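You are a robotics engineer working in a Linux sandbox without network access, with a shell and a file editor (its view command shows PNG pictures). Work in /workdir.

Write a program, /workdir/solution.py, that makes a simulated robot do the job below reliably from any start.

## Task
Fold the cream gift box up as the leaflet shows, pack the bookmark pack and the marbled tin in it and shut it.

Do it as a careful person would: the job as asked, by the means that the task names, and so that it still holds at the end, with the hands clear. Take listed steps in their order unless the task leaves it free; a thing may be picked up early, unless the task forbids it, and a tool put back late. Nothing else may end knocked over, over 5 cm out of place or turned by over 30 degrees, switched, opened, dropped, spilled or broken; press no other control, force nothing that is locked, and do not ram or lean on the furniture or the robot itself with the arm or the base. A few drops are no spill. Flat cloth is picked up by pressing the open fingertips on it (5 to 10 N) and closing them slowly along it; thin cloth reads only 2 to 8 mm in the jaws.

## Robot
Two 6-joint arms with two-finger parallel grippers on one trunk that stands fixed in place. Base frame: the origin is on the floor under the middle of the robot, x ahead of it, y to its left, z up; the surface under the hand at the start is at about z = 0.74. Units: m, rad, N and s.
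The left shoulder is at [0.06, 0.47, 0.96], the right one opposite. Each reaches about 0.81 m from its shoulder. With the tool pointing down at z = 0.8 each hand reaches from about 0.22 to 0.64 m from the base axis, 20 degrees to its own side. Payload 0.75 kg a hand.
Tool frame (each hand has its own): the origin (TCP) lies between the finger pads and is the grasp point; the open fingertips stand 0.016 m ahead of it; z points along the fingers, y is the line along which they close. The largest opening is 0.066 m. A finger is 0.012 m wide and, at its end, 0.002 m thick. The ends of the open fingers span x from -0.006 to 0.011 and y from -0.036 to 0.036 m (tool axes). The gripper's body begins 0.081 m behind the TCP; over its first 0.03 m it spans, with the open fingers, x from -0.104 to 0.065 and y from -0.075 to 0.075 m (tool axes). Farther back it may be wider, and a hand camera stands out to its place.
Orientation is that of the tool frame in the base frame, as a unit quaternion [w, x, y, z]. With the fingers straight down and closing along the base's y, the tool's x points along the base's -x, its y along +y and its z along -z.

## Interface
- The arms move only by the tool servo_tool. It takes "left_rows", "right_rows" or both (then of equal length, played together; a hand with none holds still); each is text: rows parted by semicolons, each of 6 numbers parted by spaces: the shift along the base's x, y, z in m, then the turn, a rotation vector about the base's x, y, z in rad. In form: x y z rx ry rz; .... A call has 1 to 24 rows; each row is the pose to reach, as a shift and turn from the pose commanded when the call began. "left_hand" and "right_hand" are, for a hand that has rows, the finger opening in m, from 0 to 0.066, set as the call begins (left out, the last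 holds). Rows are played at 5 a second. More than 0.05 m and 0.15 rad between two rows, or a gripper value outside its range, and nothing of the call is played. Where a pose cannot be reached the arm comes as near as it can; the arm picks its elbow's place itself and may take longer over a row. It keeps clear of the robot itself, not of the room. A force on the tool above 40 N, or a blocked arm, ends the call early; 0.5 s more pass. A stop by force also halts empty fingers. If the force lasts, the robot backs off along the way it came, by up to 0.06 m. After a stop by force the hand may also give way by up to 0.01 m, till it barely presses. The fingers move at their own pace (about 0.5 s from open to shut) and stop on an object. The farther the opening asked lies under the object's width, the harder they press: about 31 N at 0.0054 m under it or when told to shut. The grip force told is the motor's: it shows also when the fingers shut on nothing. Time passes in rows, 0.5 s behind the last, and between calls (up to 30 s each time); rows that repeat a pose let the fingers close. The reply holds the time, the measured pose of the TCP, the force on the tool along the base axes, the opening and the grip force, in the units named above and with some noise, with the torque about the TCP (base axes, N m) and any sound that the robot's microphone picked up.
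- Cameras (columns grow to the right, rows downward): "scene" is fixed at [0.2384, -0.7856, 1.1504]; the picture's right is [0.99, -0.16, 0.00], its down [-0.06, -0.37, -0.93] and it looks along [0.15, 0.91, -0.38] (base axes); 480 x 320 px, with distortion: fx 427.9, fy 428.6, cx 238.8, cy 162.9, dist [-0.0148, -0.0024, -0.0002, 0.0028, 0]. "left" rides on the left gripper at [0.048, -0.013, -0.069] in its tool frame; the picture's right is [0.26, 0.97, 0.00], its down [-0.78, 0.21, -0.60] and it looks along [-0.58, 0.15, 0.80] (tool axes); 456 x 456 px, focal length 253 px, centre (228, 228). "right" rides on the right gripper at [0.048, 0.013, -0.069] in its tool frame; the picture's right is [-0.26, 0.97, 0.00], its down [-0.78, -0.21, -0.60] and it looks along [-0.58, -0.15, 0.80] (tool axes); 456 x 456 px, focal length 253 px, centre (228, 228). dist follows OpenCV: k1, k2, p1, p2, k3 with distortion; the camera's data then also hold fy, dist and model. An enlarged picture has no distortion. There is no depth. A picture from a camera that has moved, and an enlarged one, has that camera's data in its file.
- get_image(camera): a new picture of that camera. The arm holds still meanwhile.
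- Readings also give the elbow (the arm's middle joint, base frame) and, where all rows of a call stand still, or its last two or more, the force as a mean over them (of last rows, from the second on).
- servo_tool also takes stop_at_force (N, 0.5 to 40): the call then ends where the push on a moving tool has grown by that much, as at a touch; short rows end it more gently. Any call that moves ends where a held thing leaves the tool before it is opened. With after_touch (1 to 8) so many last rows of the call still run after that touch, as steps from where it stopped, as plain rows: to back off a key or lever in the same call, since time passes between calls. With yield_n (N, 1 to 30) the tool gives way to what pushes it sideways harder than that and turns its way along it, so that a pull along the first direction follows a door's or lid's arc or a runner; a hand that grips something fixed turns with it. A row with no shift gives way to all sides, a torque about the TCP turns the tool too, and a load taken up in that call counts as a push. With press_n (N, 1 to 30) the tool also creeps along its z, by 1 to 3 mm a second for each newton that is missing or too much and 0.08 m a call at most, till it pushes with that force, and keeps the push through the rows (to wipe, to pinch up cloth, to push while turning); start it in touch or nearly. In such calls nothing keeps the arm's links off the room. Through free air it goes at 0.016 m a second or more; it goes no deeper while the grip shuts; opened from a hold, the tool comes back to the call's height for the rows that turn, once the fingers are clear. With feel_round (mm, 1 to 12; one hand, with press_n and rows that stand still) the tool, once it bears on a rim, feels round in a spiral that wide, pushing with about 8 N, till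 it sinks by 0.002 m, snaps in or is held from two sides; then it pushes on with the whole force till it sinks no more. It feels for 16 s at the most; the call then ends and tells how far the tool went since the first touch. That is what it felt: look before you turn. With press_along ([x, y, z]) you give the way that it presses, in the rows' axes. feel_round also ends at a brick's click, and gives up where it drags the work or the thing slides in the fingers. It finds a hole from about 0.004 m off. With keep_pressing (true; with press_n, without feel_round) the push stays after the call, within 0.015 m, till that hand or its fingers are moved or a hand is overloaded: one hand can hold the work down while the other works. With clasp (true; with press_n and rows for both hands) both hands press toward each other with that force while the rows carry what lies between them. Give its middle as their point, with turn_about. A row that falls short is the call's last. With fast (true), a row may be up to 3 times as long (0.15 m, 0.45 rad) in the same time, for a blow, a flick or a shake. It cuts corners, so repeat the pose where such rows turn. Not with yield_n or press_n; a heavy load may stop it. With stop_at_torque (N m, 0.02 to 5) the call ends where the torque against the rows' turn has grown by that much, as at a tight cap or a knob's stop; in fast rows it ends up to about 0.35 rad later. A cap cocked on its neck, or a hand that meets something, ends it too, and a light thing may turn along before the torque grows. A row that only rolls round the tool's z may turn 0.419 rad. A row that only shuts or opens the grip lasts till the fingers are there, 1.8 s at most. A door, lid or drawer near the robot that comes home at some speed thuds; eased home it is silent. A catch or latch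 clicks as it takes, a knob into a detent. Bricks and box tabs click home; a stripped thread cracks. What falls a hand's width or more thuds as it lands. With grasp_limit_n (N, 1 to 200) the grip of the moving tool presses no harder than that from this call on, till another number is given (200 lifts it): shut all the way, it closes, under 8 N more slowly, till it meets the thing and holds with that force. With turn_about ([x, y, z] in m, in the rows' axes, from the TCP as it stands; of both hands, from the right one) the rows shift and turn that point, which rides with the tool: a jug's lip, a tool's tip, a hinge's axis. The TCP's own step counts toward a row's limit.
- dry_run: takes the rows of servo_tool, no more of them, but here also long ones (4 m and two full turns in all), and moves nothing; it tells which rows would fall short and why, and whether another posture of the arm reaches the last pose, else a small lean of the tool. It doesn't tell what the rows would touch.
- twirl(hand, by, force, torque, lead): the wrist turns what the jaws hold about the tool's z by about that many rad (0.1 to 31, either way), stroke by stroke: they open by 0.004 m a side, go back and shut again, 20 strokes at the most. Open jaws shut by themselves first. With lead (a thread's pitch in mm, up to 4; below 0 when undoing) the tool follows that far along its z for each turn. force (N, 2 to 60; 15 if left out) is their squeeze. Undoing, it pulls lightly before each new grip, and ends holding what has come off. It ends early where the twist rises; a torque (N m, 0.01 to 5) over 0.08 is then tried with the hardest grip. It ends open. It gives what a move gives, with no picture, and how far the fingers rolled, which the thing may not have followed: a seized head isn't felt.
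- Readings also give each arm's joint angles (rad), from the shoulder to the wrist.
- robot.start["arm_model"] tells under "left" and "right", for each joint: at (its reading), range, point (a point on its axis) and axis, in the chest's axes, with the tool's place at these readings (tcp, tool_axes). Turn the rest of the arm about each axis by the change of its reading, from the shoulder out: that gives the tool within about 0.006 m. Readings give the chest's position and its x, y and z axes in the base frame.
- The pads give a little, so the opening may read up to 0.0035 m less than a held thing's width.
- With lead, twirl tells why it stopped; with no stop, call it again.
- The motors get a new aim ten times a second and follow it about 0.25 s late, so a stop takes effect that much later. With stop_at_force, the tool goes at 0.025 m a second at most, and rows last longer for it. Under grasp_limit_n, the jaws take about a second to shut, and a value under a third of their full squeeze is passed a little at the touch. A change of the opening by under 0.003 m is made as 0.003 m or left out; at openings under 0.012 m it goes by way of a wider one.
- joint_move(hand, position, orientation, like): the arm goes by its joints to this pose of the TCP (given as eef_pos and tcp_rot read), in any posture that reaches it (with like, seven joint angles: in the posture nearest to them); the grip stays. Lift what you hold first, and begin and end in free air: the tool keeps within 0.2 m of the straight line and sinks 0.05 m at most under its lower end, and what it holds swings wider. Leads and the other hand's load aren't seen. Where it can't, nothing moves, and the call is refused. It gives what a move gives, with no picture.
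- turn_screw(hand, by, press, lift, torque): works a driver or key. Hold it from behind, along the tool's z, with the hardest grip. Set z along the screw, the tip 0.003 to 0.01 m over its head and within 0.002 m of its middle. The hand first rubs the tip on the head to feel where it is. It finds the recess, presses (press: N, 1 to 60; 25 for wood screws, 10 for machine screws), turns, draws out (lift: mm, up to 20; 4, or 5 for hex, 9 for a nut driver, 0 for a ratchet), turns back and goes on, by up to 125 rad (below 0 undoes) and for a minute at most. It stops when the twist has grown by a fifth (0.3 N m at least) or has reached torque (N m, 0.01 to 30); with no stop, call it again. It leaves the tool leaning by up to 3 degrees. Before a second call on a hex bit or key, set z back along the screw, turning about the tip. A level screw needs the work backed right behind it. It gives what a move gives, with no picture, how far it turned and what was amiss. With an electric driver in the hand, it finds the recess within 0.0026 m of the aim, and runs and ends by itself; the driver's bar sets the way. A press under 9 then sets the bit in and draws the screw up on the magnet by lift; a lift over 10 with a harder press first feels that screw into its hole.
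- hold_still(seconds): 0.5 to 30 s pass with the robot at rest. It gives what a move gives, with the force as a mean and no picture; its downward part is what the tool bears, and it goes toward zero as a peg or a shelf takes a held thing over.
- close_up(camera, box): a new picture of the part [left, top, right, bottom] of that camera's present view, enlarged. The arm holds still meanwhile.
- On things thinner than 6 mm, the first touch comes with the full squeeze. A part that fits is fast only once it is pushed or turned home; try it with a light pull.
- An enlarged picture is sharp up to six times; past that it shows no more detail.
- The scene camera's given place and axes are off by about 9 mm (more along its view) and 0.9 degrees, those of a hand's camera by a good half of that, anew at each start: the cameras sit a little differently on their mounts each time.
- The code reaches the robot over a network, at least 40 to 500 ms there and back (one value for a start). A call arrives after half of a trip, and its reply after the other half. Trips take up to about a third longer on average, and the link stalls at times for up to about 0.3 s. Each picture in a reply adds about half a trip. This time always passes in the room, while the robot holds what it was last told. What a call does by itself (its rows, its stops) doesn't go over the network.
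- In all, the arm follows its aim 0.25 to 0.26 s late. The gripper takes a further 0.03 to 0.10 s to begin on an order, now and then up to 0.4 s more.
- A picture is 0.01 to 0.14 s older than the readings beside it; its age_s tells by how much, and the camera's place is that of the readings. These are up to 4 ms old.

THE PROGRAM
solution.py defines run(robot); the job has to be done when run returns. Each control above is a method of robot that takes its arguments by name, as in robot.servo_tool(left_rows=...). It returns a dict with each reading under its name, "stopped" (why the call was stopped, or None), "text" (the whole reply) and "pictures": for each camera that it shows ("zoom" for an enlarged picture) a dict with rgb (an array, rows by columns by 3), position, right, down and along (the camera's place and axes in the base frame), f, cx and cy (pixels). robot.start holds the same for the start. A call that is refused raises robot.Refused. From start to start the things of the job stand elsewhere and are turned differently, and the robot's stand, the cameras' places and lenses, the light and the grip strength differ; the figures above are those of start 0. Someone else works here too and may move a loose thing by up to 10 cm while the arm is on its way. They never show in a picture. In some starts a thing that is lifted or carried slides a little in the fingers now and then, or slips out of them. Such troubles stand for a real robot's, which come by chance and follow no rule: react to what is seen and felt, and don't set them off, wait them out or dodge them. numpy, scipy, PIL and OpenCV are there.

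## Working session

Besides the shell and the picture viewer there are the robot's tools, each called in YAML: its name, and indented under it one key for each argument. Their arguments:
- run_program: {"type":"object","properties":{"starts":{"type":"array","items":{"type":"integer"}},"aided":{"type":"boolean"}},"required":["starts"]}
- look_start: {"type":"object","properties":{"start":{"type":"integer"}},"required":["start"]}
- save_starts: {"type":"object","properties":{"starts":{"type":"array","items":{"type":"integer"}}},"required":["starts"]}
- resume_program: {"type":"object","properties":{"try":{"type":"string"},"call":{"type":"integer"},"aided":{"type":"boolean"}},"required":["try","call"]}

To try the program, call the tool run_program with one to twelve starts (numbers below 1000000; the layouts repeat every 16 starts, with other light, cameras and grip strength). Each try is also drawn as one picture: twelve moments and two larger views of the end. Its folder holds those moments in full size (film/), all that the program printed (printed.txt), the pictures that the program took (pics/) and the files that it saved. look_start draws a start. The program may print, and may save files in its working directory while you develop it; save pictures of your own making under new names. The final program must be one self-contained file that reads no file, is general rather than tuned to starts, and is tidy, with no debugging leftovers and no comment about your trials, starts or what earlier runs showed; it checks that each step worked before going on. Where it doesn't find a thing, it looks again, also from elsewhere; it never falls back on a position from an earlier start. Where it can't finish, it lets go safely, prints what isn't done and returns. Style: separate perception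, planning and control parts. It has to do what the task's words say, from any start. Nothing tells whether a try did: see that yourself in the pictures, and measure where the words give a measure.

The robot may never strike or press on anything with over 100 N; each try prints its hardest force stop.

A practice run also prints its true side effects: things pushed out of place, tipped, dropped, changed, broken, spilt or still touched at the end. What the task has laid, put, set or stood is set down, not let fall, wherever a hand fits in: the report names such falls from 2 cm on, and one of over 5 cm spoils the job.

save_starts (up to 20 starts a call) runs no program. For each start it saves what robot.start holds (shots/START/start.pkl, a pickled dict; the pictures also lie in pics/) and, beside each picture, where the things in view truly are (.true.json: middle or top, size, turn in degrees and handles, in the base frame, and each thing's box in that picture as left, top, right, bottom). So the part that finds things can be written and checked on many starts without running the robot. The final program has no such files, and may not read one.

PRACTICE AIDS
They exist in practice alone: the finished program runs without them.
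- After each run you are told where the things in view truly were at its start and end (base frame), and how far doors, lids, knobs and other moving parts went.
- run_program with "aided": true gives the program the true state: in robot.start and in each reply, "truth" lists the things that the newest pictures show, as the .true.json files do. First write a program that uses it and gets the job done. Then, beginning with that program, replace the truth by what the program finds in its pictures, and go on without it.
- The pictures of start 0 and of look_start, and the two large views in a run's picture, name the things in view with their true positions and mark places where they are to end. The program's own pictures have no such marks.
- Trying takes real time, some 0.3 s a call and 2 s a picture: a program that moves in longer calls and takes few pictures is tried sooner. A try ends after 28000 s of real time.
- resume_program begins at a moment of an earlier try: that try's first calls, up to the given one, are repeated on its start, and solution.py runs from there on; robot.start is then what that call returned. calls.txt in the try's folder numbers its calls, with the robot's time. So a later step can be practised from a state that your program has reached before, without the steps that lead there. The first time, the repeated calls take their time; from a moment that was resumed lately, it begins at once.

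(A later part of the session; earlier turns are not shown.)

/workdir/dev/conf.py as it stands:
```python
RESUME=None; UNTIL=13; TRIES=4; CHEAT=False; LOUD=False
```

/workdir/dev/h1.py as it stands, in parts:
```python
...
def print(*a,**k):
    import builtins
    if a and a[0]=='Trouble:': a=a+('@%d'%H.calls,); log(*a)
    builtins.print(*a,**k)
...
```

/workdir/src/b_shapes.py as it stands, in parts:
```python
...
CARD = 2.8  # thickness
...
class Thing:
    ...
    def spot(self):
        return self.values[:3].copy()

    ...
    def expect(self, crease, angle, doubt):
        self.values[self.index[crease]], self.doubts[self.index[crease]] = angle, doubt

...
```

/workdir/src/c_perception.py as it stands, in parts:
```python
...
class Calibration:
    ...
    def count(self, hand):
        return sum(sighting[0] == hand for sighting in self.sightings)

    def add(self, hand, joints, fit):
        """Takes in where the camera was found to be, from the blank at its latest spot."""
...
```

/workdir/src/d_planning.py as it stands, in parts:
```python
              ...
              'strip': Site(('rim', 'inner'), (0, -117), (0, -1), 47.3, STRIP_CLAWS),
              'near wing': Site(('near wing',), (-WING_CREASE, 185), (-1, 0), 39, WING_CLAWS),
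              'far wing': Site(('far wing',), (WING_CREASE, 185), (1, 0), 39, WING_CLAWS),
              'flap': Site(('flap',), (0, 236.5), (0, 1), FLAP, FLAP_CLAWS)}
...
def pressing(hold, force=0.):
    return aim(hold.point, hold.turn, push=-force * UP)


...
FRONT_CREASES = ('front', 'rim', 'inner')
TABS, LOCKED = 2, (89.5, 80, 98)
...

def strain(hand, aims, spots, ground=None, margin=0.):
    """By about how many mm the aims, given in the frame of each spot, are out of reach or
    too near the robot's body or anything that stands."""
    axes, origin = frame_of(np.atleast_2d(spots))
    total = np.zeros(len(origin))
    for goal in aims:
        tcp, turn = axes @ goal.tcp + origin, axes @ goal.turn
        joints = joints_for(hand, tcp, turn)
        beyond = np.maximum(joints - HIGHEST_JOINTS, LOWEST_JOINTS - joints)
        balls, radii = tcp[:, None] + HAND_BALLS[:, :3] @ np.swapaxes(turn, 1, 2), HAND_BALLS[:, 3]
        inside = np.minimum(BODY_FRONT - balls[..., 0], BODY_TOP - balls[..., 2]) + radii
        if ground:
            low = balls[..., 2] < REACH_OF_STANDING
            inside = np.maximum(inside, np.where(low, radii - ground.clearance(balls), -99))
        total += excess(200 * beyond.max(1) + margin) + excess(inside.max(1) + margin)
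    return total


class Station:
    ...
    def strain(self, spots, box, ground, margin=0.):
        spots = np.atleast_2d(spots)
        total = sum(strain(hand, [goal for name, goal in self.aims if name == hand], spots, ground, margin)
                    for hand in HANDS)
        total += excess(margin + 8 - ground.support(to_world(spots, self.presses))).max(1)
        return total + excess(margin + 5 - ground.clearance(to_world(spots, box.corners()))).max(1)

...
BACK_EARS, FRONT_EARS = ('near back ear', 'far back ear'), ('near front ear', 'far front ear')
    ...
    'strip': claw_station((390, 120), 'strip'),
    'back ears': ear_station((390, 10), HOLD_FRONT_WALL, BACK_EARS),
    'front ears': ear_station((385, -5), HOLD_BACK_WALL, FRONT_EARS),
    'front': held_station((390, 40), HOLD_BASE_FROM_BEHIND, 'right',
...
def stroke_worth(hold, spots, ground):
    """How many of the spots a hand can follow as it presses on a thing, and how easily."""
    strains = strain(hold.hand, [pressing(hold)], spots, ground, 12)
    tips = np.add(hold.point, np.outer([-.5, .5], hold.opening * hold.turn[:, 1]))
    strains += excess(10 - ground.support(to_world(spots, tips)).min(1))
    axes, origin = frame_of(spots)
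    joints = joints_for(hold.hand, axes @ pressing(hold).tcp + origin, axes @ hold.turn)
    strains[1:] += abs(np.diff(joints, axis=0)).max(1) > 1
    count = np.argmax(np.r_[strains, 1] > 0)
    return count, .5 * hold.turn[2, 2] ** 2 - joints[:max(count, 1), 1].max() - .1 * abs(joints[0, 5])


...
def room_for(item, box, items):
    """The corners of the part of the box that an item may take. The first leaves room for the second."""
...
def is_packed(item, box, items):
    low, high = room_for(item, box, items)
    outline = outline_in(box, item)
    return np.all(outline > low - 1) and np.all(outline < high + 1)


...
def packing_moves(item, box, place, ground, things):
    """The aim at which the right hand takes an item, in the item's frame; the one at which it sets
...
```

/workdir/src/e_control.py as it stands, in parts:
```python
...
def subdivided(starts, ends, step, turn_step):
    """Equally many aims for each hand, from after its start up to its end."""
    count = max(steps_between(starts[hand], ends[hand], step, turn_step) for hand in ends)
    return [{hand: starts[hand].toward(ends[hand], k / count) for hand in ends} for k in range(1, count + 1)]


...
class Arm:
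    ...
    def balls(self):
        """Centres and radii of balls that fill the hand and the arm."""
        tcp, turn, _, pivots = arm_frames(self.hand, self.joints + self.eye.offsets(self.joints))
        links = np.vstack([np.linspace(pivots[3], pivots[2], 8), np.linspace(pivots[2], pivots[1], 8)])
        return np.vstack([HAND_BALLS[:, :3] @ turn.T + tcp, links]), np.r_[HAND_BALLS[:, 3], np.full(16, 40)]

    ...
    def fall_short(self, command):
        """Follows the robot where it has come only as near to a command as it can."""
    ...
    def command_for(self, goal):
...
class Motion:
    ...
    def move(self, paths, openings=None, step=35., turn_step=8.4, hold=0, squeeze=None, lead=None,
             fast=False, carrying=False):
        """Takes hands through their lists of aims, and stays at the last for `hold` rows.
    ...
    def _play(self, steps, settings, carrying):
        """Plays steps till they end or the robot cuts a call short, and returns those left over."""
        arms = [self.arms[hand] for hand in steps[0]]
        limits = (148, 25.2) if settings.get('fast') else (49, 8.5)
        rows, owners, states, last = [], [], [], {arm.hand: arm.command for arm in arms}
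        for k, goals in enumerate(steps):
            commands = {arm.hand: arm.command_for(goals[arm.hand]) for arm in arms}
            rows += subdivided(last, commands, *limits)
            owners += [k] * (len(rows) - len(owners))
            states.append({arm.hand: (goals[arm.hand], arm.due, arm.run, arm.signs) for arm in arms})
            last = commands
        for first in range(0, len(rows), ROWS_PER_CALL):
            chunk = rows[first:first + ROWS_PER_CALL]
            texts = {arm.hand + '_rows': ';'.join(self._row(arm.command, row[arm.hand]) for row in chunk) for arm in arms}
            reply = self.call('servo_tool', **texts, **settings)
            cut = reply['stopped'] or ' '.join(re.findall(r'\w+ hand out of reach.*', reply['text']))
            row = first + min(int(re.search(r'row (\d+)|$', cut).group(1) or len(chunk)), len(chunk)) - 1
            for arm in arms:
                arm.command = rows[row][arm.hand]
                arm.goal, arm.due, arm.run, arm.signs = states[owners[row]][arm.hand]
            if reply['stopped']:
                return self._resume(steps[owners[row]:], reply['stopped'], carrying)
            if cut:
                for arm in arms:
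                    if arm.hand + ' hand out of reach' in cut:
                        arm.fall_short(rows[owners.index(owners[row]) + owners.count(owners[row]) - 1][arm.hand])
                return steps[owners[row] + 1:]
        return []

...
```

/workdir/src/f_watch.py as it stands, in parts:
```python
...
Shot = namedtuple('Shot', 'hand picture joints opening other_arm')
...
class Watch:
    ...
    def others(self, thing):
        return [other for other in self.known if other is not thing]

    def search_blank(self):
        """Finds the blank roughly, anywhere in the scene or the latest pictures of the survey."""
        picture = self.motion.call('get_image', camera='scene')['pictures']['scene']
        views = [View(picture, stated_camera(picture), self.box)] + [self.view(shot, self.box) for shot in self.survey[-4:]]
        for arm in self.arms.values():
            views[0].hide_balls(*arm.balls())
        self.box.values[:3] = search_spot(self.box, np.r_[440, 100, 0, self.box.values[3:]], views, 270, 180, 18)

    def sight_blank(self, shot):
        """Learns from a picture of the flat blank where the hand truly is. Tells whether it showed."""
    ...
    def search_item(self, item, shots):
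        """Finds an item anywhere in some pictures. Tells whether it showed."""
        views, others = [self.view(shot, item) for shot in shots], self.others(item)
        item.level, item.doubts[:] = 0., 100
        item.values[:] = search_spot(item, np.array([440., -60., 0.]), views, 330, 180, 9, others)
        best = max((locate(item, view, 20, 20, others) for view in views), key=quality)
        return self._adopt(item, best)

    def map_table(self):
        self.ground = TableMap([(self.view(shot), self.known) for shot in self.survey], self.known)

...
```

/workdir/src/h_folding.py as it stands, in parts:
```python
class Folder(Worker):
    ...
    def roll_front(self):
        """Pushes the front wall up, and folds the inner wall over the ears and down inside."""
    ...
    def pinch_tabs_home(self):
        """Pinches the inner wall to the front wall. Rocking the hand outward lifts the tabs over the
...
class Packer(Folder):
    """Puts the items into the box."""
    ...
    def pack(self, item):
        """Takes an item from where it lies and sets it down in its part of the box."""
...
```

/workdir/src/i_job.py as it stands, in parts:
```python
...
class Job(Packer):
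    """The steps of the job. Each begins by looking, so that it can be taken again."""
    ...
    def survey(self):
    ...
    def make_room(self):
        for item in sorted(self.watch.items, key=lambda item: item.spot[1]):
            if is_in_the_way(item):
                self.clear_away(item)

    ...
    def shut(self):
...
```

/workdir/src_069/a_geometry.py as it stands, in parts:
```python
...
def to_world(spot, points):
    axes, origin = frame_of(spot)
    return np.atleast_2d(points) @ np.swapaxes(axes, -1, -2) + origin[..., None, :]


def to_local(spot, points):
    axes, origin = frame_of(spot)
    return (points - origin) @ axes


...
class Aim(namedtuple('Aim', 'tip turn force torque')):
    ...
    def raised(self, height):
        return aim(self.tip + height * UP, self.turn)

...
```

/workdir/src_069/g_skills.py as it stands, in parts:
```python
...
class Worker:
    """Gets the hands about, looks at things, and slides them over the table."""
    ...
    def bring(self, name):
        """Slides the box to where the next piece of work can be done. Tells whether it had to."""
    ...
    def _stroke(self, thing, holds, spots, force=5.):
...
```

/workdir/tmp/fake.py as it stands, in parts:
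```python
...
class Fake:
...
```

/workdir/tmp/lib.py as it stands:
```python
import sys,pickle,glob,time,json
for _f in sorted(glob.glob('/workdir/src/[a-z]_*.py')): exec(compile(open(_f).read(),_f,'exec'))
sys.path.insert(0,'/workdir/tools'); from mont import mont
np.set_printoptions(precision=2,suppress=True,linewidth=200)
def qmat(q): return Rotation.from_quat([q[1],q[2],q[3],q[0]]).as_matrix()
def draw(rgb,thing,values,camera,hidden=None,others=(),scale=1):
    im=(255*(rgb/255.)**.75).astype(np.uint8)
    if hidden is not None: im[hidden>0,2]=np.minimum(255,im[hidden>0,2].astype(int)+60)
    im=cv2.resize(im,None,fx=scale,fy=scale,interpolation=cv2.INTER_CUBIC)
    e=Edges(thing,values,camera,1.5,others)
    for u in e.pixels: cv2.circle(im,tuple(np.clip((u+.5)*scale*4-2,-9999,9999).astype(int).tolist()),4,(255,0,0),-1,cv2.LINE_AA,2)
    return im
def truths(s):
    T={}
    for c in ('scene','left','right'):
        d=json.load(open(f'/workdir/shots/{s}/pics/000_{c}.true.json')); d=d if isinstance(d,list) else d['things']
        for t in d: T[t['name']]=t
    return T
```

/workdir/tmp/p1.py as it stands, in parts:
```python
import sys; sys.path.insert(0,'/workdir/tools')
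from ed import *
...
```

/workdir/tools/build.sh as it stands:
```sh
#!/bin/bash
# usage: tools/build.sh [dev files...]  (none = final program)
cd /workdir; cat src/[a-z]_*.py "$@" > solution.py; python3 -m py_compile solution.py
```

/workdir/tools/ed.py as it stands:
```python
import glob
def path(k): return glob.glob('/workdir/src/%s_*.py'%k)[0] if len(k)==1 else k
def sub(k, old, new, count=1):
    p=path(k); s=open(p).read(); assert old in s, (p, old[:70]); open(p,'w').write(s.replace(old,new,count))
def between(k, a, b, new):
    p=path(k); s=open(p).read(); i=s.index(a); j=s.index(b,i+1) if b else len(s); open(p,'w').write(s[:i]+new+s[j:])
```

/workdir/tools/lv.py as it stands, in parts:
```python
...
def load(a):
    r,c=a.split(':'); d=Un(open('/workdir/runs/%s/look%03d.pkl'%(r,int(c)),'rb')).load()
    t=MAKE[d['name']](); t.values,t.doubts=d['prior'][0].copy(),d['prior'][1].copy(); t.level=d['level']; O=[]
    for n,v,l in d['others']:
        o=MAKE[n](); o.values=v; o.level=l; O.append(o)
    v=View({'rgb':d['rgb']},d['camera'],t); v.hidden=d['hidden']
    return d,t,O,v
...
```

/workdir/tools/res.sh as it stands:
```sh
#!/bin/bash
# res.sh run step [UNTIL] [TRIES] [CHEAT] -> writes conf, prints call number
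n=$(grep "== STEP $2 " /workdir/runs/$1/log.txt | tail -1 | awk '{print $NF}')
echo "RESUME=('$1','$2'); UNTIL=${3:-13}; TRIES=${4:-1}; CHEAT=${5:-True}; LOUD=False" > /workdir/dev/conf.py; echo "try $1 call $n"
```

```bash
cd /workdir; python3 - <<'E'
import sys; sys.path.insert(0,'/workdir/tools'); from ed import *
sub('e',"rows, owners, states, last = [], [], [], {arm.hand: arm.command for arm in arms}","rows, owners, states, commands = [], [], [], [{arm.hand: arm.command for arm in arms}]")
sub('e','''            commands = {arm.hand: arm.command_for(goals[arm.hand]) for arm in arms}
            rows += subdivided(last, commands, *limits)
''','''            commands.append({arm.hand: arm.command_for(goals[arm.hand]) for arm in arms})
            rows += subdivided(*commands[-2:], *limits)
''')
sub('e',"            last = commands\n","")
sub('e',"arm.fall_short(rows[owners.index(owners[row]) + owners.count(owners[row]) - 1][arm.hand])","arm.fall_short(commands[owners[row] + 1][arm.hand])")
E
cat tmp/p1.py; head -c 1500 tmp/fake.py; cat tmp/j1.py | head
```

```text
import sys; sys.path.insert(0,'/workdir/tools')
from ed import *
# ---- control
sub('e',"""        self.opening = 1000 * reply[self.hand + '_width']
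""","""        self.opening = 1000 * reply[self.hand + '_width']
        self.is_flipped = reply[self.hand + '_joint angles'][5] < 0
""")
sub('e',"""        return aim_of_tool(*tool_pose(self.hand, joints + self._lag_terms(joints, signs) @ self.lag + load))
""","""        tcp, turn = tool_pose(self.hand, joints + self._lag_terms(joints, signs)[:, 6:] @ self.lag[6:] + load)
        return aim_of_tool(tcp + 1000 * self.lag[:3], turn @ rotation(self.lag[3:6]))
""")
sub('e',"""        self.robot = robot
""","""        self.robot, self.clicks = robot, 0
""")
sub('e',"""                arm.read(reply)
        return reply
""","""                arm.read(reply)
        self.clicks += ''.join(re.findall('heard: (.*)', reply['text'])).count('click')
        return reply
""")
sub('e',"""            for arm in short:
                arm.anchor()
            if short:
                return steps[owners[first + len(chunk) - 1] + 1:]
""","""            for arm in short:
                arm.anchor()
            done = owners[first + len(chunk) - 1]
            if any(arm.is_flipped or np.linalg.norm(arm.goal.tip - steps[done][arm.hand].tip) > 25 for arm in short):
                raise Trouble('an arm does not reach its aim')
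            if short:
                return steps[done + 1:]
""")
between('e',"    def rise(self",None,'''    def rise(self, hand, height):
        """Takes the load off a hand and lifts it straight up, to `height` above the table."""
        goal = self.arms[hand].goal
        self.move({hand: [goal.raised(6), goal.raised(max(12, TABLE + height - goal.tip[2]))]})

    def back_out(self, hand, floor):
        """Opens a hand, wherever it is, and draws it back along its fingers."""
        goal = self.arms[hand].goal.raised(2)
        if goal.tip[2] < floor:
            self.move({hand: [goal]})
            self.move({hand: [goal, goal, goal.shifted(-45 * goal.turn[:, 2])]}, {hand: WIDE}, step=15, squeeze=FULL_SQUEEZE)
            self.rise(hand, floor - TABLE)

    def unflip(self, hand):
        """Brings a raised arm whose wrist has turned over back to its posture at the start."""
        arm, start = self.arms[hand], self.robot.start
        if arm.is_flipped:
            self.call('joint_move', hand=hand, position=start[hand + '_eef_pos'], orientation=start[hand + '_tcp_rot'],
                      like=start[hand + '_joint angles'])
            arm.anchor()
''')
# ---- planning
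sub('d',"Claw(82, 46, 36, 17.5, 4))","Claw(81, 46, 36, 18.3, 4))")
sub('d',"Claw(89, 46, 33, 0, 2))","Claw(88, 46, 33, 0, 4))")
sub('d',"hand_turn((1, 0), (0, 38)), 60)","hand_turn((1, 0), (0, 38)), 30)")
sub('d',"(joints > LOWEST_JOINTS + [0, 0, 0, .9, .25, .3])","(joints > LOWEST_JOINTS + [0, 0, .4, .9, .25, .3])")
between('d',"def strip_contact(","def lid_point(",'''def strip_contact(front, rim, inner, along=32, off=3.4):
    """(y, z) of the fingertip that pushes the front wall up: at first with its flank under the
    inner wall's edge, later with its tip on that wall."""
    if front + rim + inner < 70:
        return strip_point(front, rim, inner, INNER) - 12 * heading(110) - 3 * heading(20)
    return strip_point(front, rim, inner, along, off)


FRONT_CREASES = ('front', 'rim', 'inner')
LOCKED = (89.5, 80, 98)
# How the three creases come to rest, the farther they were folded.
FRONT_STATES = ((0, 8, 0), (15, 12, 2), (30, 15, 3), (45, 18, 5), (48, 30, 15), (50, 42, 30), (50, 53, 54), LOCKED)

# The way of the leading finger as it raises the front wall, folds the inner wall over the rim,
# and takes it down inside.
Fold = namedtuple('Fold', 'front rim inner along off lean opening push')
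FOLD_UP = [Fold(front, 14 + front / 15, 10, 32, 3.4, 40, 44, (1.5, 0)) for front in range(28, 69, 8)]
FOLD_OVER = ([Fold(78, 19, 10, 32, 3.4, 40, 44, (1.5, 0)), Fold(88, 20, 10, 32, 3.4, 40, 44, (1.5, 0))],
             [Fold(88, 30, 14, 32, 3.4, 34, 44, (1.5, -1)), Fold(88, 42, 14, 32, 3.4, 31.6, 44, (1.5, -1))],
             [Fold(86, 56, 17, 32, 3, 27, 44, (1, -3)), Fold(84, 70, 20, 33, 2.5, 22, 44, (0, -4))])
FOLD_DOWN = (Fold(85, 82, 22, 33, 2, 12, 44, (0, -4)), Fold(86, 90, 30, 33, 1.4, 0, 39, (0, -4)),
             Fold(89, 92, 58, 33, 1.4, -3, 27, (0, -3)))


def fold_aim(pose, front, rim, inner):
    """The aim for a pose, where the creases already rest at the given angles."""
    pose = pose._replace(front=max(front, pose.front))
    if rim + inner > pose.rim + pose.inner:
        pose = pose._replace(rim=rim, inner=inner, lean=min(pose.lean, np.interp(rim + inner, (30, 90), (40, 22))))
    return midline_aim(strip_contact(*pose[:5]), -pose.lean, pose.opening / 2, pose.push)


''')
# ---- watch
between('f',"    def look(self","    def _adopt(",'''    def look(self, hand, thing, searches=(NEAR,), load=None, guesses=({},)):
        """Fits a thing to a new picture, searching as widely as need be. Tells whether it showed.
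        `load` is an item in the hand. Each of the `guesses` gives angles that creases may have."""
        shot = self.shoot(hand)
        view = self.view(shot)
        if load:
            pose = self.arms[hand].pose
            ends = np.outer(np.linspace(-.5, .5, 5), (load.length - load.width) * pose.turn[:, 0])
            view.hide_balls(pose.tcp + ends, np.full(5, .75 * load.width))
        for span, turn_span in searches:
            fits = [locate(thing.supposing(guess, (span, turn_span) != NEAR), view, span,
                           turn_span * (1 if thing.creases else 3), self.others(thing)) for guess in guesses]
            fit = max(fits, key=quality)
            if self._adopt(thing, fit):
                self.arms[hand].eye.settle(shot.joints, fit.camera)
                return True
        return False

''')
sub('f',"if quality(fit) < .55:","if quality(fit) < thing.least_quality:")
sub('b',"""    turn_limit = 180  # beyond which a turn looks like a smaller one
""","""    turn_limit = 180  # beyond which a turn looks like a smaller one
    least_quality = .55  # of a fit to a picture
""")
sub('b',"""        self.turn_limit = 0 if self.is_round else 90
""","""        self.turn_limit, self.least_quality = (0, .45) if self.is_round else (90, .55)
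""")
sub('b',"""    def is_sure_of(""","""    def supposing(self, angles, moved):
        \"\"\"A copy whose creases stand at about the given angles, and that may have been moved.\"\"\"
        other = copy.copy(self)
        other.values, other.doubts = self.values.copy(), self.doubts.copy()
        other.doubts[:3] += 100 * moved
        for crease, angle in angles.items():
            other.expect(crease, angle, 5)
        return other

    def is_sure_of(""")
sub('a',"import itertools","import copy\nimport itertools")
# ---- skills
sub('g',"def inspect(self, hand, thing, target=(0, 0, 0), creases=()):","def inspect(self, hand, thing, target=(0, 0, 0), creases=(), guesses=({},)):")
sub('g',"self.watch.look(hand, thing, searches) and","self.watch.look(hand, thing, searches, guesses=guesses) and")
sub('g',"""        if stations[0].suits(box, ground):
            return
        goal = best_spot(stations[:5], box, ground)
""","""        if stations[0].suits(box, ground):
            return False
        goal = best_spot(stations[:5], box, ground)
""")
sub('g',"""        self.slide(box, lambda: box_stroke(box, goal, ground, self.watch.others(box)),
                   lambda: at_goal() or stations[0].suits(box, ground, 4))
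""","""        if at_goal():
            return False
        self.slide(box, lambda: box_stroke(box, goal, ground, self.watch.others(box)),
                   lambda: at_goal() or stations[0].suits(box, ground, 6))
        return True
""")
sub('g','''"""Slides the box, if need be, to where the next piece of work can be done."""''','''"""Slides the box to where the next piece of work can be done. Tells whether it had to."""''')
between('h',"    def fold_up(","    def _claw(",'''    def fold_up(self, name):
        """Folds a panel up with one hand, in as many goes as it takes to stay up."""
        site = CLAW_SITES[name]
        self.bring(name)
        for _ in range(10):
            self.park('right')
            self.approach('left', claw_aim(site, 14, 0, WIDE, HOVER), creases=site.creases[:1])
            angle = max(0., sum(self.box[crease] for crease in site.creases))
            claw = next((claw for claw in site.claws if angle < claw.below), None)
            if claw is None:
                return
            if not self.bring(name):
                self._claw(site, claw, angle)
        raise Trouble('the %s does not stay up' % name)

''')
between('h',"    def roll_front(","    def raise_back(",'''    def roll_front(self):
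        """Pushes the front wall up, and folds the inner wall over the ears and down inside."""
        box = self.box
        trace = lambda aims, opening=None, **settings: self.trace('right', aims, opening, **settings)
        self.park('left')
        self.approach('right', midline_aim((-150, HOVER + 10), -30), creases=['front'])
        front, rim, inner = (max(0, box[crease]) for crease in FRONT_CREASES)
        folding = lambda poses: [fold_aim(pose, front, rim, inner) for pose in poses]
        under = lambda angle: strip_contact(angle, rim + angle / 3, inner + angle / 4)
        start = np.maximum(under(front), [-999, 3])
        opening = min(20, (start[1] - 3) / sind(40)) if front < 20 else 44
        first = midline_aim(start, -40, opening / 2) if front < 20 else folding(FOLD_UP)[0]
        self.travel('right', first.raised(35).shifted([0, -18, 0]).at(box.spot), opening)
        self.hold_down(HOLD_BASE_FROM_BEHIND)
        lifting = [midline_aim(under(angle), -40, opening / 2, 2 * heading(20)) for angle in np.arange(front + 4, 22, 4)]
        trace([first.raised(0).shifted([0, -12, 0]), first] + lifting, step=12)
        trace(folding(FOLD_UP), 44, step=16, lead=.8)
        for stage in FOLD_OVER:
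            trace(folding(stage), step=12, lead=.8)
        self.trace('left', [pressing(HOLD_BASE_FROM_BEHIND).raised(6).shifted([0, *shift]) for shift in ((0, 0), (37, 55), (95, 62))])
        self.trace('left', [pressing(HOLD_BACK_WALL).raised(height) for height in (40, 12)], HOLD_BACK_WALL.opening)
        self.press_on(HOLD_BACK_WALL)
        for pose in FOLD_DOWN:
            trace(folding([pose]), pose.opening, step=8, turn_step=5.7, lead=.8)

    def pinch_tabs_home(self):
        """Pinches the inner wall to the front wall. Rocking the hand outward lifts the tabs over the
        floor of the box, and rocking it inward sets them in their slots, where they click."""
        arm, clicks = self.arms['right'], self.motion.clicks + TABS
        trace = lambda aims, opening=None, **settings: self.trace('right', aims, opening, lead=0, **settings)
        pinch = lambda lean, force=0.: midline_aim((-58.5, 17), lean, 4.75, (0, -force))
        trace([pinch(3, 3)], 0, step=5, hold=5)
        for lean in (6, 9, 12, 14):
            trace([pinch(-lean, 2)], turn_step=3.4, hold=2)
            trace([pinch(6, 8)], turn_step=3.4, hold=2)
            if self.motion.clicks >= clicks or lean > 6 and arm.opening < 9.5:
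                break
        trace([pinch(0).raised(3)], 24, hold=3)
        self.let_go('right')
        self.let_go('left')
        if self.motion.clicks < clicks and self.is_locked():
            self.press(PRESS_RIM, 22)
        return self.motion.clicks >= clicks

    def is_locked(self):
        """Looks whether the front wall stands, or how far it has sprung back."""
        for name in FRONT_EARS:
            self.box.expect(name, 86, 2.4)
        self.box.unsettle(('near side', 'far side') + BACK_EARS, 4)
        self.park('left')
        self.inspect('right', self.box, (0, -70, 25), ['front'], [dict(zip(FRONT_CREASES, state)) for state in FRONT_STATES])
        return self.box['front'] > 80

    def press(self, hold, force):
        self.hold_down(hold, force / 2)
        self.trace(hold.hand, [pressing(hold, force)], hold=5)
        self.let_go(hold.hand)

''')
sub('g',"""    def hold_down(self, hold, force=12.):
        self.travel(hold.hand, pressing(hold).raised(12).at(self.box.spot), hold.opening)
""","""    def hold_down(self, hold, force=12.):
        self.travel(hold.hand, pressing(hold).raised(12).at(self.box.spot), hold.opening)
        self.press_on(hold, force)

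    def press_on(self, hold, force=12.):
""")
sub('d',"LOCKED = (89.5, 80, 98)\n","TABS, LOCKED = 2, (89.5, 80, 98)\n")
between('i',"    def lock_front(","    def fold_lid(",'''    def lock_front(self):
        if self.is_locked():
            return self.press(PRESS_RIM, 22)
        self.bring('front')
        self.roll_front()
        if not (self.pinch_tabs_home() and self.is_locked()):
            raise Trouble('the tabs have not clicked home')

''')
between('i',"    def recover(",None,'''    def recover(self):
        """Gets both hands clear of the work."""
        for hand in HANDS:
            self.motion.back_out(hand, self.floor)
        for hand in HANDS:
            self.motion.unflip(hand)
            self.park(hand)

    def take(self, step, tries=4):
        """Tells whether the step was done."""
        for attempt in range(tries):
            try:
                if attempt:
                    self.recover()
                step()
                return True
            except Trouble as trouble:
                print('Trouble:', trouble)
        return False


def run(robot):
    job = Job(robot)
    steps = job.steps()
    while steps and job.take(steps[0][1]):
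        steps.pop(0)
    job.take(job.recover)
    print('Not done: ' + ', '.join(name for name, _ in steps) if steps else 'The box is folded, packed and shut.')
''')
# ---- harness
sub('dev/h1.py',"def look(self,hand,thing,searches=(NEAR,),load=None):","def look(self,hand,thing,searches=(NEAR,),load=None,guesses=({},)):")
sub('dev/h1.py',"ok=_look(self,hand,thing,searches,load)","ok=_look(self,hand,thing,searches,load,guesses)")
sub('dev/h1.py',"ok=ok,searches=searches,","ok=ok,searches=searches,guesses=guesses,")
sub('dev/h1.py',"job.take(step,TRIES); say(","""ok=job.take(step,TRIES)
            if not ok: job.take(job.recover); dump((job,H.calls,H.truth),'ck%02df.pkl'%k); log('== STEP',str(k)+'f','failed call',H.calls); raise Trouble('')
            say(""")
sub('dev/h1.py',"""with open('/workdir/runs/%s/ck%02d.pkl'%RESUME,'rb') as f: job,H.calls,H.truth=Un(f).load()
        first=RESUME[1]""","""first=int(str(RESUME[1]).strip('f'))
        with open('/workdir/runs/%s/ck%02d%s.pkl'%(RESUME[0],first,'f'*('f' in str(RESUME[1]))),'rb') as f: job,H.calls,H.truth=Un(f).load()
        exec(globals().get('PATCH',''))""")
sub('tools/res.sh',"""RESUME=('$1',$2)""","""RESUME=('$1','$2')""")
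sub('tmp/fk2.py',"def look(hand,thing,searches=None,load=None):","def look(hand,thing,searches=None,load=None,guesses=None):")
import sys; sys.path.insert(0,'/workdir/tmp')
from lib import *
class Fake:
    "kinematic stand-in: arms follow exactly; pictures are the start pictures"
    class Refused(Exception): pass
    def __init__(s,k):
        s.start=pickle.load(open(f'/workdir/shots/{k}/start.pkl','rb')); s.p={h:(np.array(s.start[h+'_eef_pos']),qmat(s.start[h+'_tcp_rot'])) for h in HANDS}; s.t=0; s.n=0; s.w={h:.066 for h in HANDS}
    def servo_tool(s,**k):
        s.n+=1
        for h in HANDS:
            if h+'_rows' in k:
                R=np.array([[float(x) for x in r.split()] for r in k[h+'_rows'].split(';')]); assert len(R)<=24
                d=np.diff(np.vstack([np.zeros(6),R]),axis=0); assert np.linalg.norm(d[:,:3],axis=1).max()<(.15 if k.get('fast') else .05)
                s.p[h]=(s.p[h][0]+R[-1,:3],rotation(R[-1,3:])@s.p[h][1]); s.w[h]=k.get(h+'_hand',s.w[h])
        s.t+=len(R)*.2+.5
        r={'stopped':None,'text':''}
        for h in HANDS: r.update({h+'_eef_pos':s.p[h][0],h+'_tcp_rot':np.roll(Rotation.from_matrix(s.p[h][1]).as_quat(),1),h+'_width':s.w[h],h+'_joint angles':[1]*7})
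        return r
    def get_image(s,camera): return {'text':'','pictures':{camera:s.start['pictures'][camera]}}
if __name__=='__main__':
  for k in (12,7,10):
    r=Fake(k); w=Worker(r); w.watch.sight_blank=lambda shot: print(shot.hand,w.arms[shot.hand].goal.tip,w.arms[shot.hand].joints) or 1
    t=time.time(); w.survey(); print(r.t,r.n,time.time()-t,w.box.spot)
import sys; sys.path.insert(0,'/workdir')
import numpy as np
src=''.join(open('/workdir/src/'+f).read()+'\n\n' for f in sorted(__import__('os').listdir('/workdir/src')) if f.endswith('.py'))
exec(src)
np.set_printoptions(precision=2,suppress=True,linewidth=200)
```

```bash
cd /workdir; wc tmp/fk2.py; cut -c1-260 tmp/fk2.py
```

```text
  46  134 1868 tmp/fk2.py
import sys,os; sys.path.insert(0,'/workdir/tmp')
from fake import *
os.makedirs('/tmp/fk',exist_ok=True); os.chdir('/tmp/fk')
d=pickle.load(open('/workdir/runs/058_start%s/survey.pkl'%sys.argv[1],'rb'))
r=Fake(int(sys.argv[1])); r.start=d['start']; job=Job(r); w=job.watch
w.search_blank(); w.calibration.spots.append(job.box.spot)
shots=[Shot(*s) for s in d['shots']]; seen=set(); S=[]
for s in shots[2:]:
    key=tuple(s.joints)
    if key not in seen: seen.add(key); S.append(s)
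print(len(S))
for i,s in enumerate(S):
    if i%7<5: print(w.sight_blank(s),end=' ')
    else: w.survey.append(s)
for it in w.items: t=time.time(); print(w.search_item(it,w.survey[-8:]),it.spot,time.time()-t)
w.map_table(); print(job.box.spot)
def look(hand,thing,searches=None,load=None,guesses=None):
    thing.doubts[:]=1; return True
w.look=look; w.sight_blank=lambda s:True
oc=Folder._claw
def claw(self,site,c,a):
    oc(self,site,c,a); self.box.expect(site.creases[0],c.below+3,2)
Folder._claw=claw
oe=Folder._turn_ear
def ear(self,n,p): oe(self,n,p); self.box.expect(n,springback(p)+2,2)
Folder._turn_ear=ear
Packer._holds=lambda s,i:True
def isl(s):
    ok=getattr(s,'lk',False); s.lk=True
    if ok:
        for c,a in zip(FRONT_CREASES,LOCKED): s.box.expect(c,a,1)
    return ok
Folder.is_locked=isl
op=Folder.pinch_tabs_home
Folder.pinch_tabs_home=lambda s: op(s) or True
og=Folder.lid_gap
def lg(s):
    og(s); s.g=getattr(s,'g',0)+1
    for c,a in zip(LID_CREASES,LID_STATES[0 if s.g==1 else -1]): s.box.expect(c,a,1)
    return 180-s.box['back']-s.box['lid']
Folder.lid_gap=lg
os_=Worker._stroke
def st(s,t,h,sp): print("   stroke",t.name,[(x.hand,x.point,x.turn[:,2].round(1)) for x in h],t.spot,sp[-1]); os_(s,t,h,sp)
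Worker._stroke=st
for name,step in job.steps()[1:]:
    t=time.time(); step(); print(name,'t=%.0f n=%d cpu %.1f'%(r.t,r.n,time.time()-t),job.box.spot)
```

```bash
cd /workdir; ls runs/*/survey.pkl | tr '\n' ' '; cat > tmp/fk3.py <<'E'
import sys,os; sys.path.insert(0,'/workdir/tmp')
from fake import *
os.makedirs('/tmp/fk',exist_ok=True); os.chdir('/tmp/fk')
for K in sys.argv[1:]:
    d=pickle.load(open(glob.glob('/workdir/runs/05*_start%s/survey.pkl'%K)[-1],'rb'))
    r=Fake(int(K)); r.start=d['start']; job=Job(r); w=job.watch
    w.search_blank(); w.calibration.spots.append(job.box.spot)
    shots=[Shot(*s) for s in d['shots']]; seen=set(); S=[]
    for s in shots[2:]:
        key=tuple(s.joints)
        if key not in seen: seen.add(key); S.append(s)
    for i,s in enumerate(S):
        if i%7<5: w.sight_blank(s)
        else: w.survey.append(s)
    for it in w.items: w.search_item(it,w.survey[-8:])
    w.map_table(); out=[]
    def look(hand,thing,searches=None,load=None,guesses=None):
        thing.doubts[:]=1; return True
    w.look=look; w.sight_blank=lambda s:True
    def st(t,h,sp): out.append(t.name[0]+''.join(x.hand[0] for x in h).upper()); Worker._stroke(job,t,h,sp)
    job._stroke=st; B=job.box
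    A={'near side':{},'far side':{'near side':85},'strip':{'far side':85},'back ears':{'rim':7},'front ears':{n:90 for n in BACK_EARS},'front':{n:85 for n in FRONT_EARS},'near wing':dict(zip(FRONT_CREASES,LOCKED)),'far wing':{'near wing':92},'flap':{'far wing':95},'back':{'flap':50},'pack':{'back':35},'shut':{}}
    try:
        job.make_room()
        for n,a in A.items():
            for c,v in a.items(): B.expect(c,v,1)
            if job.bring(n): out.append('%s%s'%(n,B.spot.round().astype(int).tolist()))
            if n=='pack':
                for it in w.items:
                    place=room_for(it,B,w.items).mean(0); t=time.time(); m=packing_moves(it,B,place,w.ground,w.others(it))
                    out.append('%s%s:%s'%(it.name[0],it.spot.round().astype(int).tolist(),None if m is None else m[1].turn[:2,2].round(1).tolist()))
                    it.values[:]=[*to_world(B.spot,[*place,0])[0,:2],B.spot[2]+90]; it.level=CARD
    except Trouble as e: out.append('TROUBLE %s'%e)
    print(K,' '.join(out).replace(', ',','),flush=True)
E
ls runs/*/survey.pkl | sed 's/.*start//; s/\/.*//' | sort -nu > tmp/ks; (OMP_NUM_THREADS=1 python3 tmp/fk3.py $(awk 'NR%2' tmp/ks) & OMP_NUM_THREADS=1 python3 tmp/fk3.py $(awk 'NR%2==0' tmp/ks); wait) 2>&1 | tail -30
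```

```text
runs/058_start0/survey.pkl runs/058_start10/survey.pkl runs/058_start12/survey.pkl runs/058_start15/survey.pkl runs/058_start2/survey.pkl runs/058_start7/survey.pkl 2 TROUBLE no hand can slide the bookmark pack
0 bL bLR bLR bL near side[390,140,0] bL front ears[380,-10,0] b[538,-247,-19]:[0.0,0.0] t[388,-247,1]:[0.1,-0.0]
10 bL bLR bLR bLR near side[430,170,0] bLR back ears[405,95,-10] bL front ears[390,-10,-10] b[590,-313,52]:[0.0,0.0] t[615,-213,3]:[0.2,-0.0]
7 bR tR bL bLR near side[390,140,0] bL front ears[380,-10,0] b[405,-290,90]:[0.0,0.0] t[510,-365,-1]:[0.1,-0.0]
15 bLR near side[390,140,0] bL front ears[380,-10,0] b[532,-239,55]:[0.0,0.0] t[397,-276,2]:[0.1,-0.0]
12 bL near side[392,140,2] bL front ears[382,-10,2] b[296,-258,18]:[0.0,0.0] t[393,-250,-3]:[0.1,-0.0]
```

```bash
cd /workdir; python3 - <<'E'
import sys; sys.path.insert(0,'/workdir/tools'); from ed import *
sub('d',"strains = strain(hold.hand, [pressing(hold)], spots, ground, 12)","strains = strain(hold.hand, [pressing(hold)], spots, ground, body_margin=15)")
sub('d',"def strain(hand, aims, spots, ground=None, margin=0.):","def strain(hand, aims, spots, ground=None, margin=0., body_margin=0.):")
sub('d',"BODY_TOP - balls[..., 2]) + radii\n","BODY_TOP - balls[..., 2]) + radii + body_margin\n")
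E
(OMP_NUM_THREADS=1 python3 tmp/fk3.py 2 0 10 & OMP_NUM_THREADS=1 python3 tmp/fk3.py 7 12 15; wait) 2>&1 | tail; echo "RESUME=None; UNTIL=13; TRIES=6; CHEAT=False; LOUD=False" > dev/conf.py; tools/build.sh dev/h1.py; tools/res.sh 069_start42 10 13 3 False; tools/build.sh dev/h1.py
```

```text
7 bR tR bL bLR near side[390,140,0] bL front ears[380,-10,0] b[405,-290,90]:[0.0,0.0] t[510,-365,-1]:[0.1,-0.0]
2 bR tR bL bLR bL near side[390,140,0] bL front ears[380,-10,0] b[405,-290,-90]:[0.0,0.0] t[510,-350,1]:[0.1,-0.0]
12 bL near side[392,140,2] bL front ears[382,-10,2] b[296,-258,18]:[0.0,0.0] t[393,-250,-3]:[0.1,-0.0]
0 bL bLR bLR bL near side[390,140,0] bL front ears[380,-10,0] b[538,-247,-19]:[0.0,0.0] t[388,-247,1]:[0.1,-0.0]
15 bLR near side[390,140,0] bL front ears[380,-10,0] b[532,-239,55]:[0.0,0.0] t[397,-276,2]:[0.1,-0.0]
10 bL bLR bLR bL near side[430,170,0] bLR back ears[405,95,-10] bL front ears[390,-10,-10] b[590,-313,52]:[0.0,0.0] t[615,-213,3]:[0.2,-0.0]
try 069_start42 call 507
```

```bash
cd /workdir; cat >> tmp/fk3.py <<'E'
if os.environ.get('ALL'):
    Packer._holds=lambda s,i:True; job.motion.clicks=2
    for c in FRONT_CREASES: B.expect(c,0,1)
    for f in (0,45):
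        B.expect('front',f,1); job.roll_front()
    try: job.pinch_tabs_home()
    except Trouble as e: print(e)
    for c,a in zip(FRONT_CREASES,LOCKED): B.expect(c,a,1)
    for it,y in zip(w.items,(-250,-330)): it.values[:]=[400,y,20]; it.level=0
    for it in w.items: job.pack(it); print(it.spot,is_packed(it,B,w.items),to_local(B.spot,to_world(it.spot,[0,0,0])))
    for g in (140,30,15,8):
        gs=[g,0]; job.lid_gap=lambda: gs.pop(0); job.shut(); print(r.n)
    # reach and stop messages
    so=r.servo_tool; msgs=[('text','right hand out of reach, approached as far as the arm can: row 1 (row 1: x)'),('stopped','stopped in row 2 (left hand): the held thing left the tool')]
    def sv(**k):
        x=so(**k)
        if msgs: a,b=msgs.pop(0); x[a]=b
        return x
    r.servo_tool=sv; g=job.arms['right'].goal; job.motion.move({'right':[g.raised(5),g.raised(10),g.raised(15),g.raised(20)],'left':[job.arms['left'].goal]}); print('ok',r.n)
E
ALL=1 python3 tmp/fk3.py 12 2>&1 | tail -12
```

```text
Traceback (most recent call last):
  File "/workdir/tmp/fk3.py", line 53, in <module>
    r.servo_tool=sv; g=job.arms['right'].goal; job.motion.move({'right':[g.raised(5),g.raised(10),g.raised(15),g.raised(20)],'left':[job.arms['left'].goal]}); print('ok',r.n)
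                                               ~~~~~~~~~~~~~~~^^^^^^^^^^^^^^^^^^^^^^^^^^^^^^^^^^^^^^^^^^^^^^^^^^^^^^^^^^^^^^^^^^^^^^^^^^^^^^^^^^^^^^^^^^^^^^^
  File "/workdir/src/e_control.py", line 156, in move
    steps = self._play(steps, settings, carrying)
  File "/workdir/src/e_control.py", line 185, in _play
    arm.fall_short(commands[owners[row] + 1][arm.hand])
    ~~~~~~~~~~~~~~^^^^^^^^^^^^^^^^^^^^^^^^^^^^^^^^^^^^^
  File "/workdir/src/e_control.py", line 88, in fall_short
    raise Trouble('the %s hand does not reach its aim' % self.hand)
lib.Trouble: the right hand does not reach its aim
```

```bash
cd /workdir; ALL=1 python3 -u tmp/fk3.py 12 2>&1 | head -9 | cut -c1-200; echo "RESUME=None; UNTIL=13; TRIES=6; CHEAT=False; LOUD=False" > dev/conf.py; tools/build.sh dev/h1.py
```

```text
12 bL near side[392,140,2] bL front ears[382,-10,2] b[296,-258,18]:[0.0,0.0] t[393,-250,-3]:[0.1,-0.0]
the front wall is not between the fingers
[348.84  -7.63   2.03] True [[-33.    3.5   0. ]]
[413.8   -5.34  52.03] True [[32.   3.5  0. ]]
103
122
136
141
Traceback (most recent call last):
```

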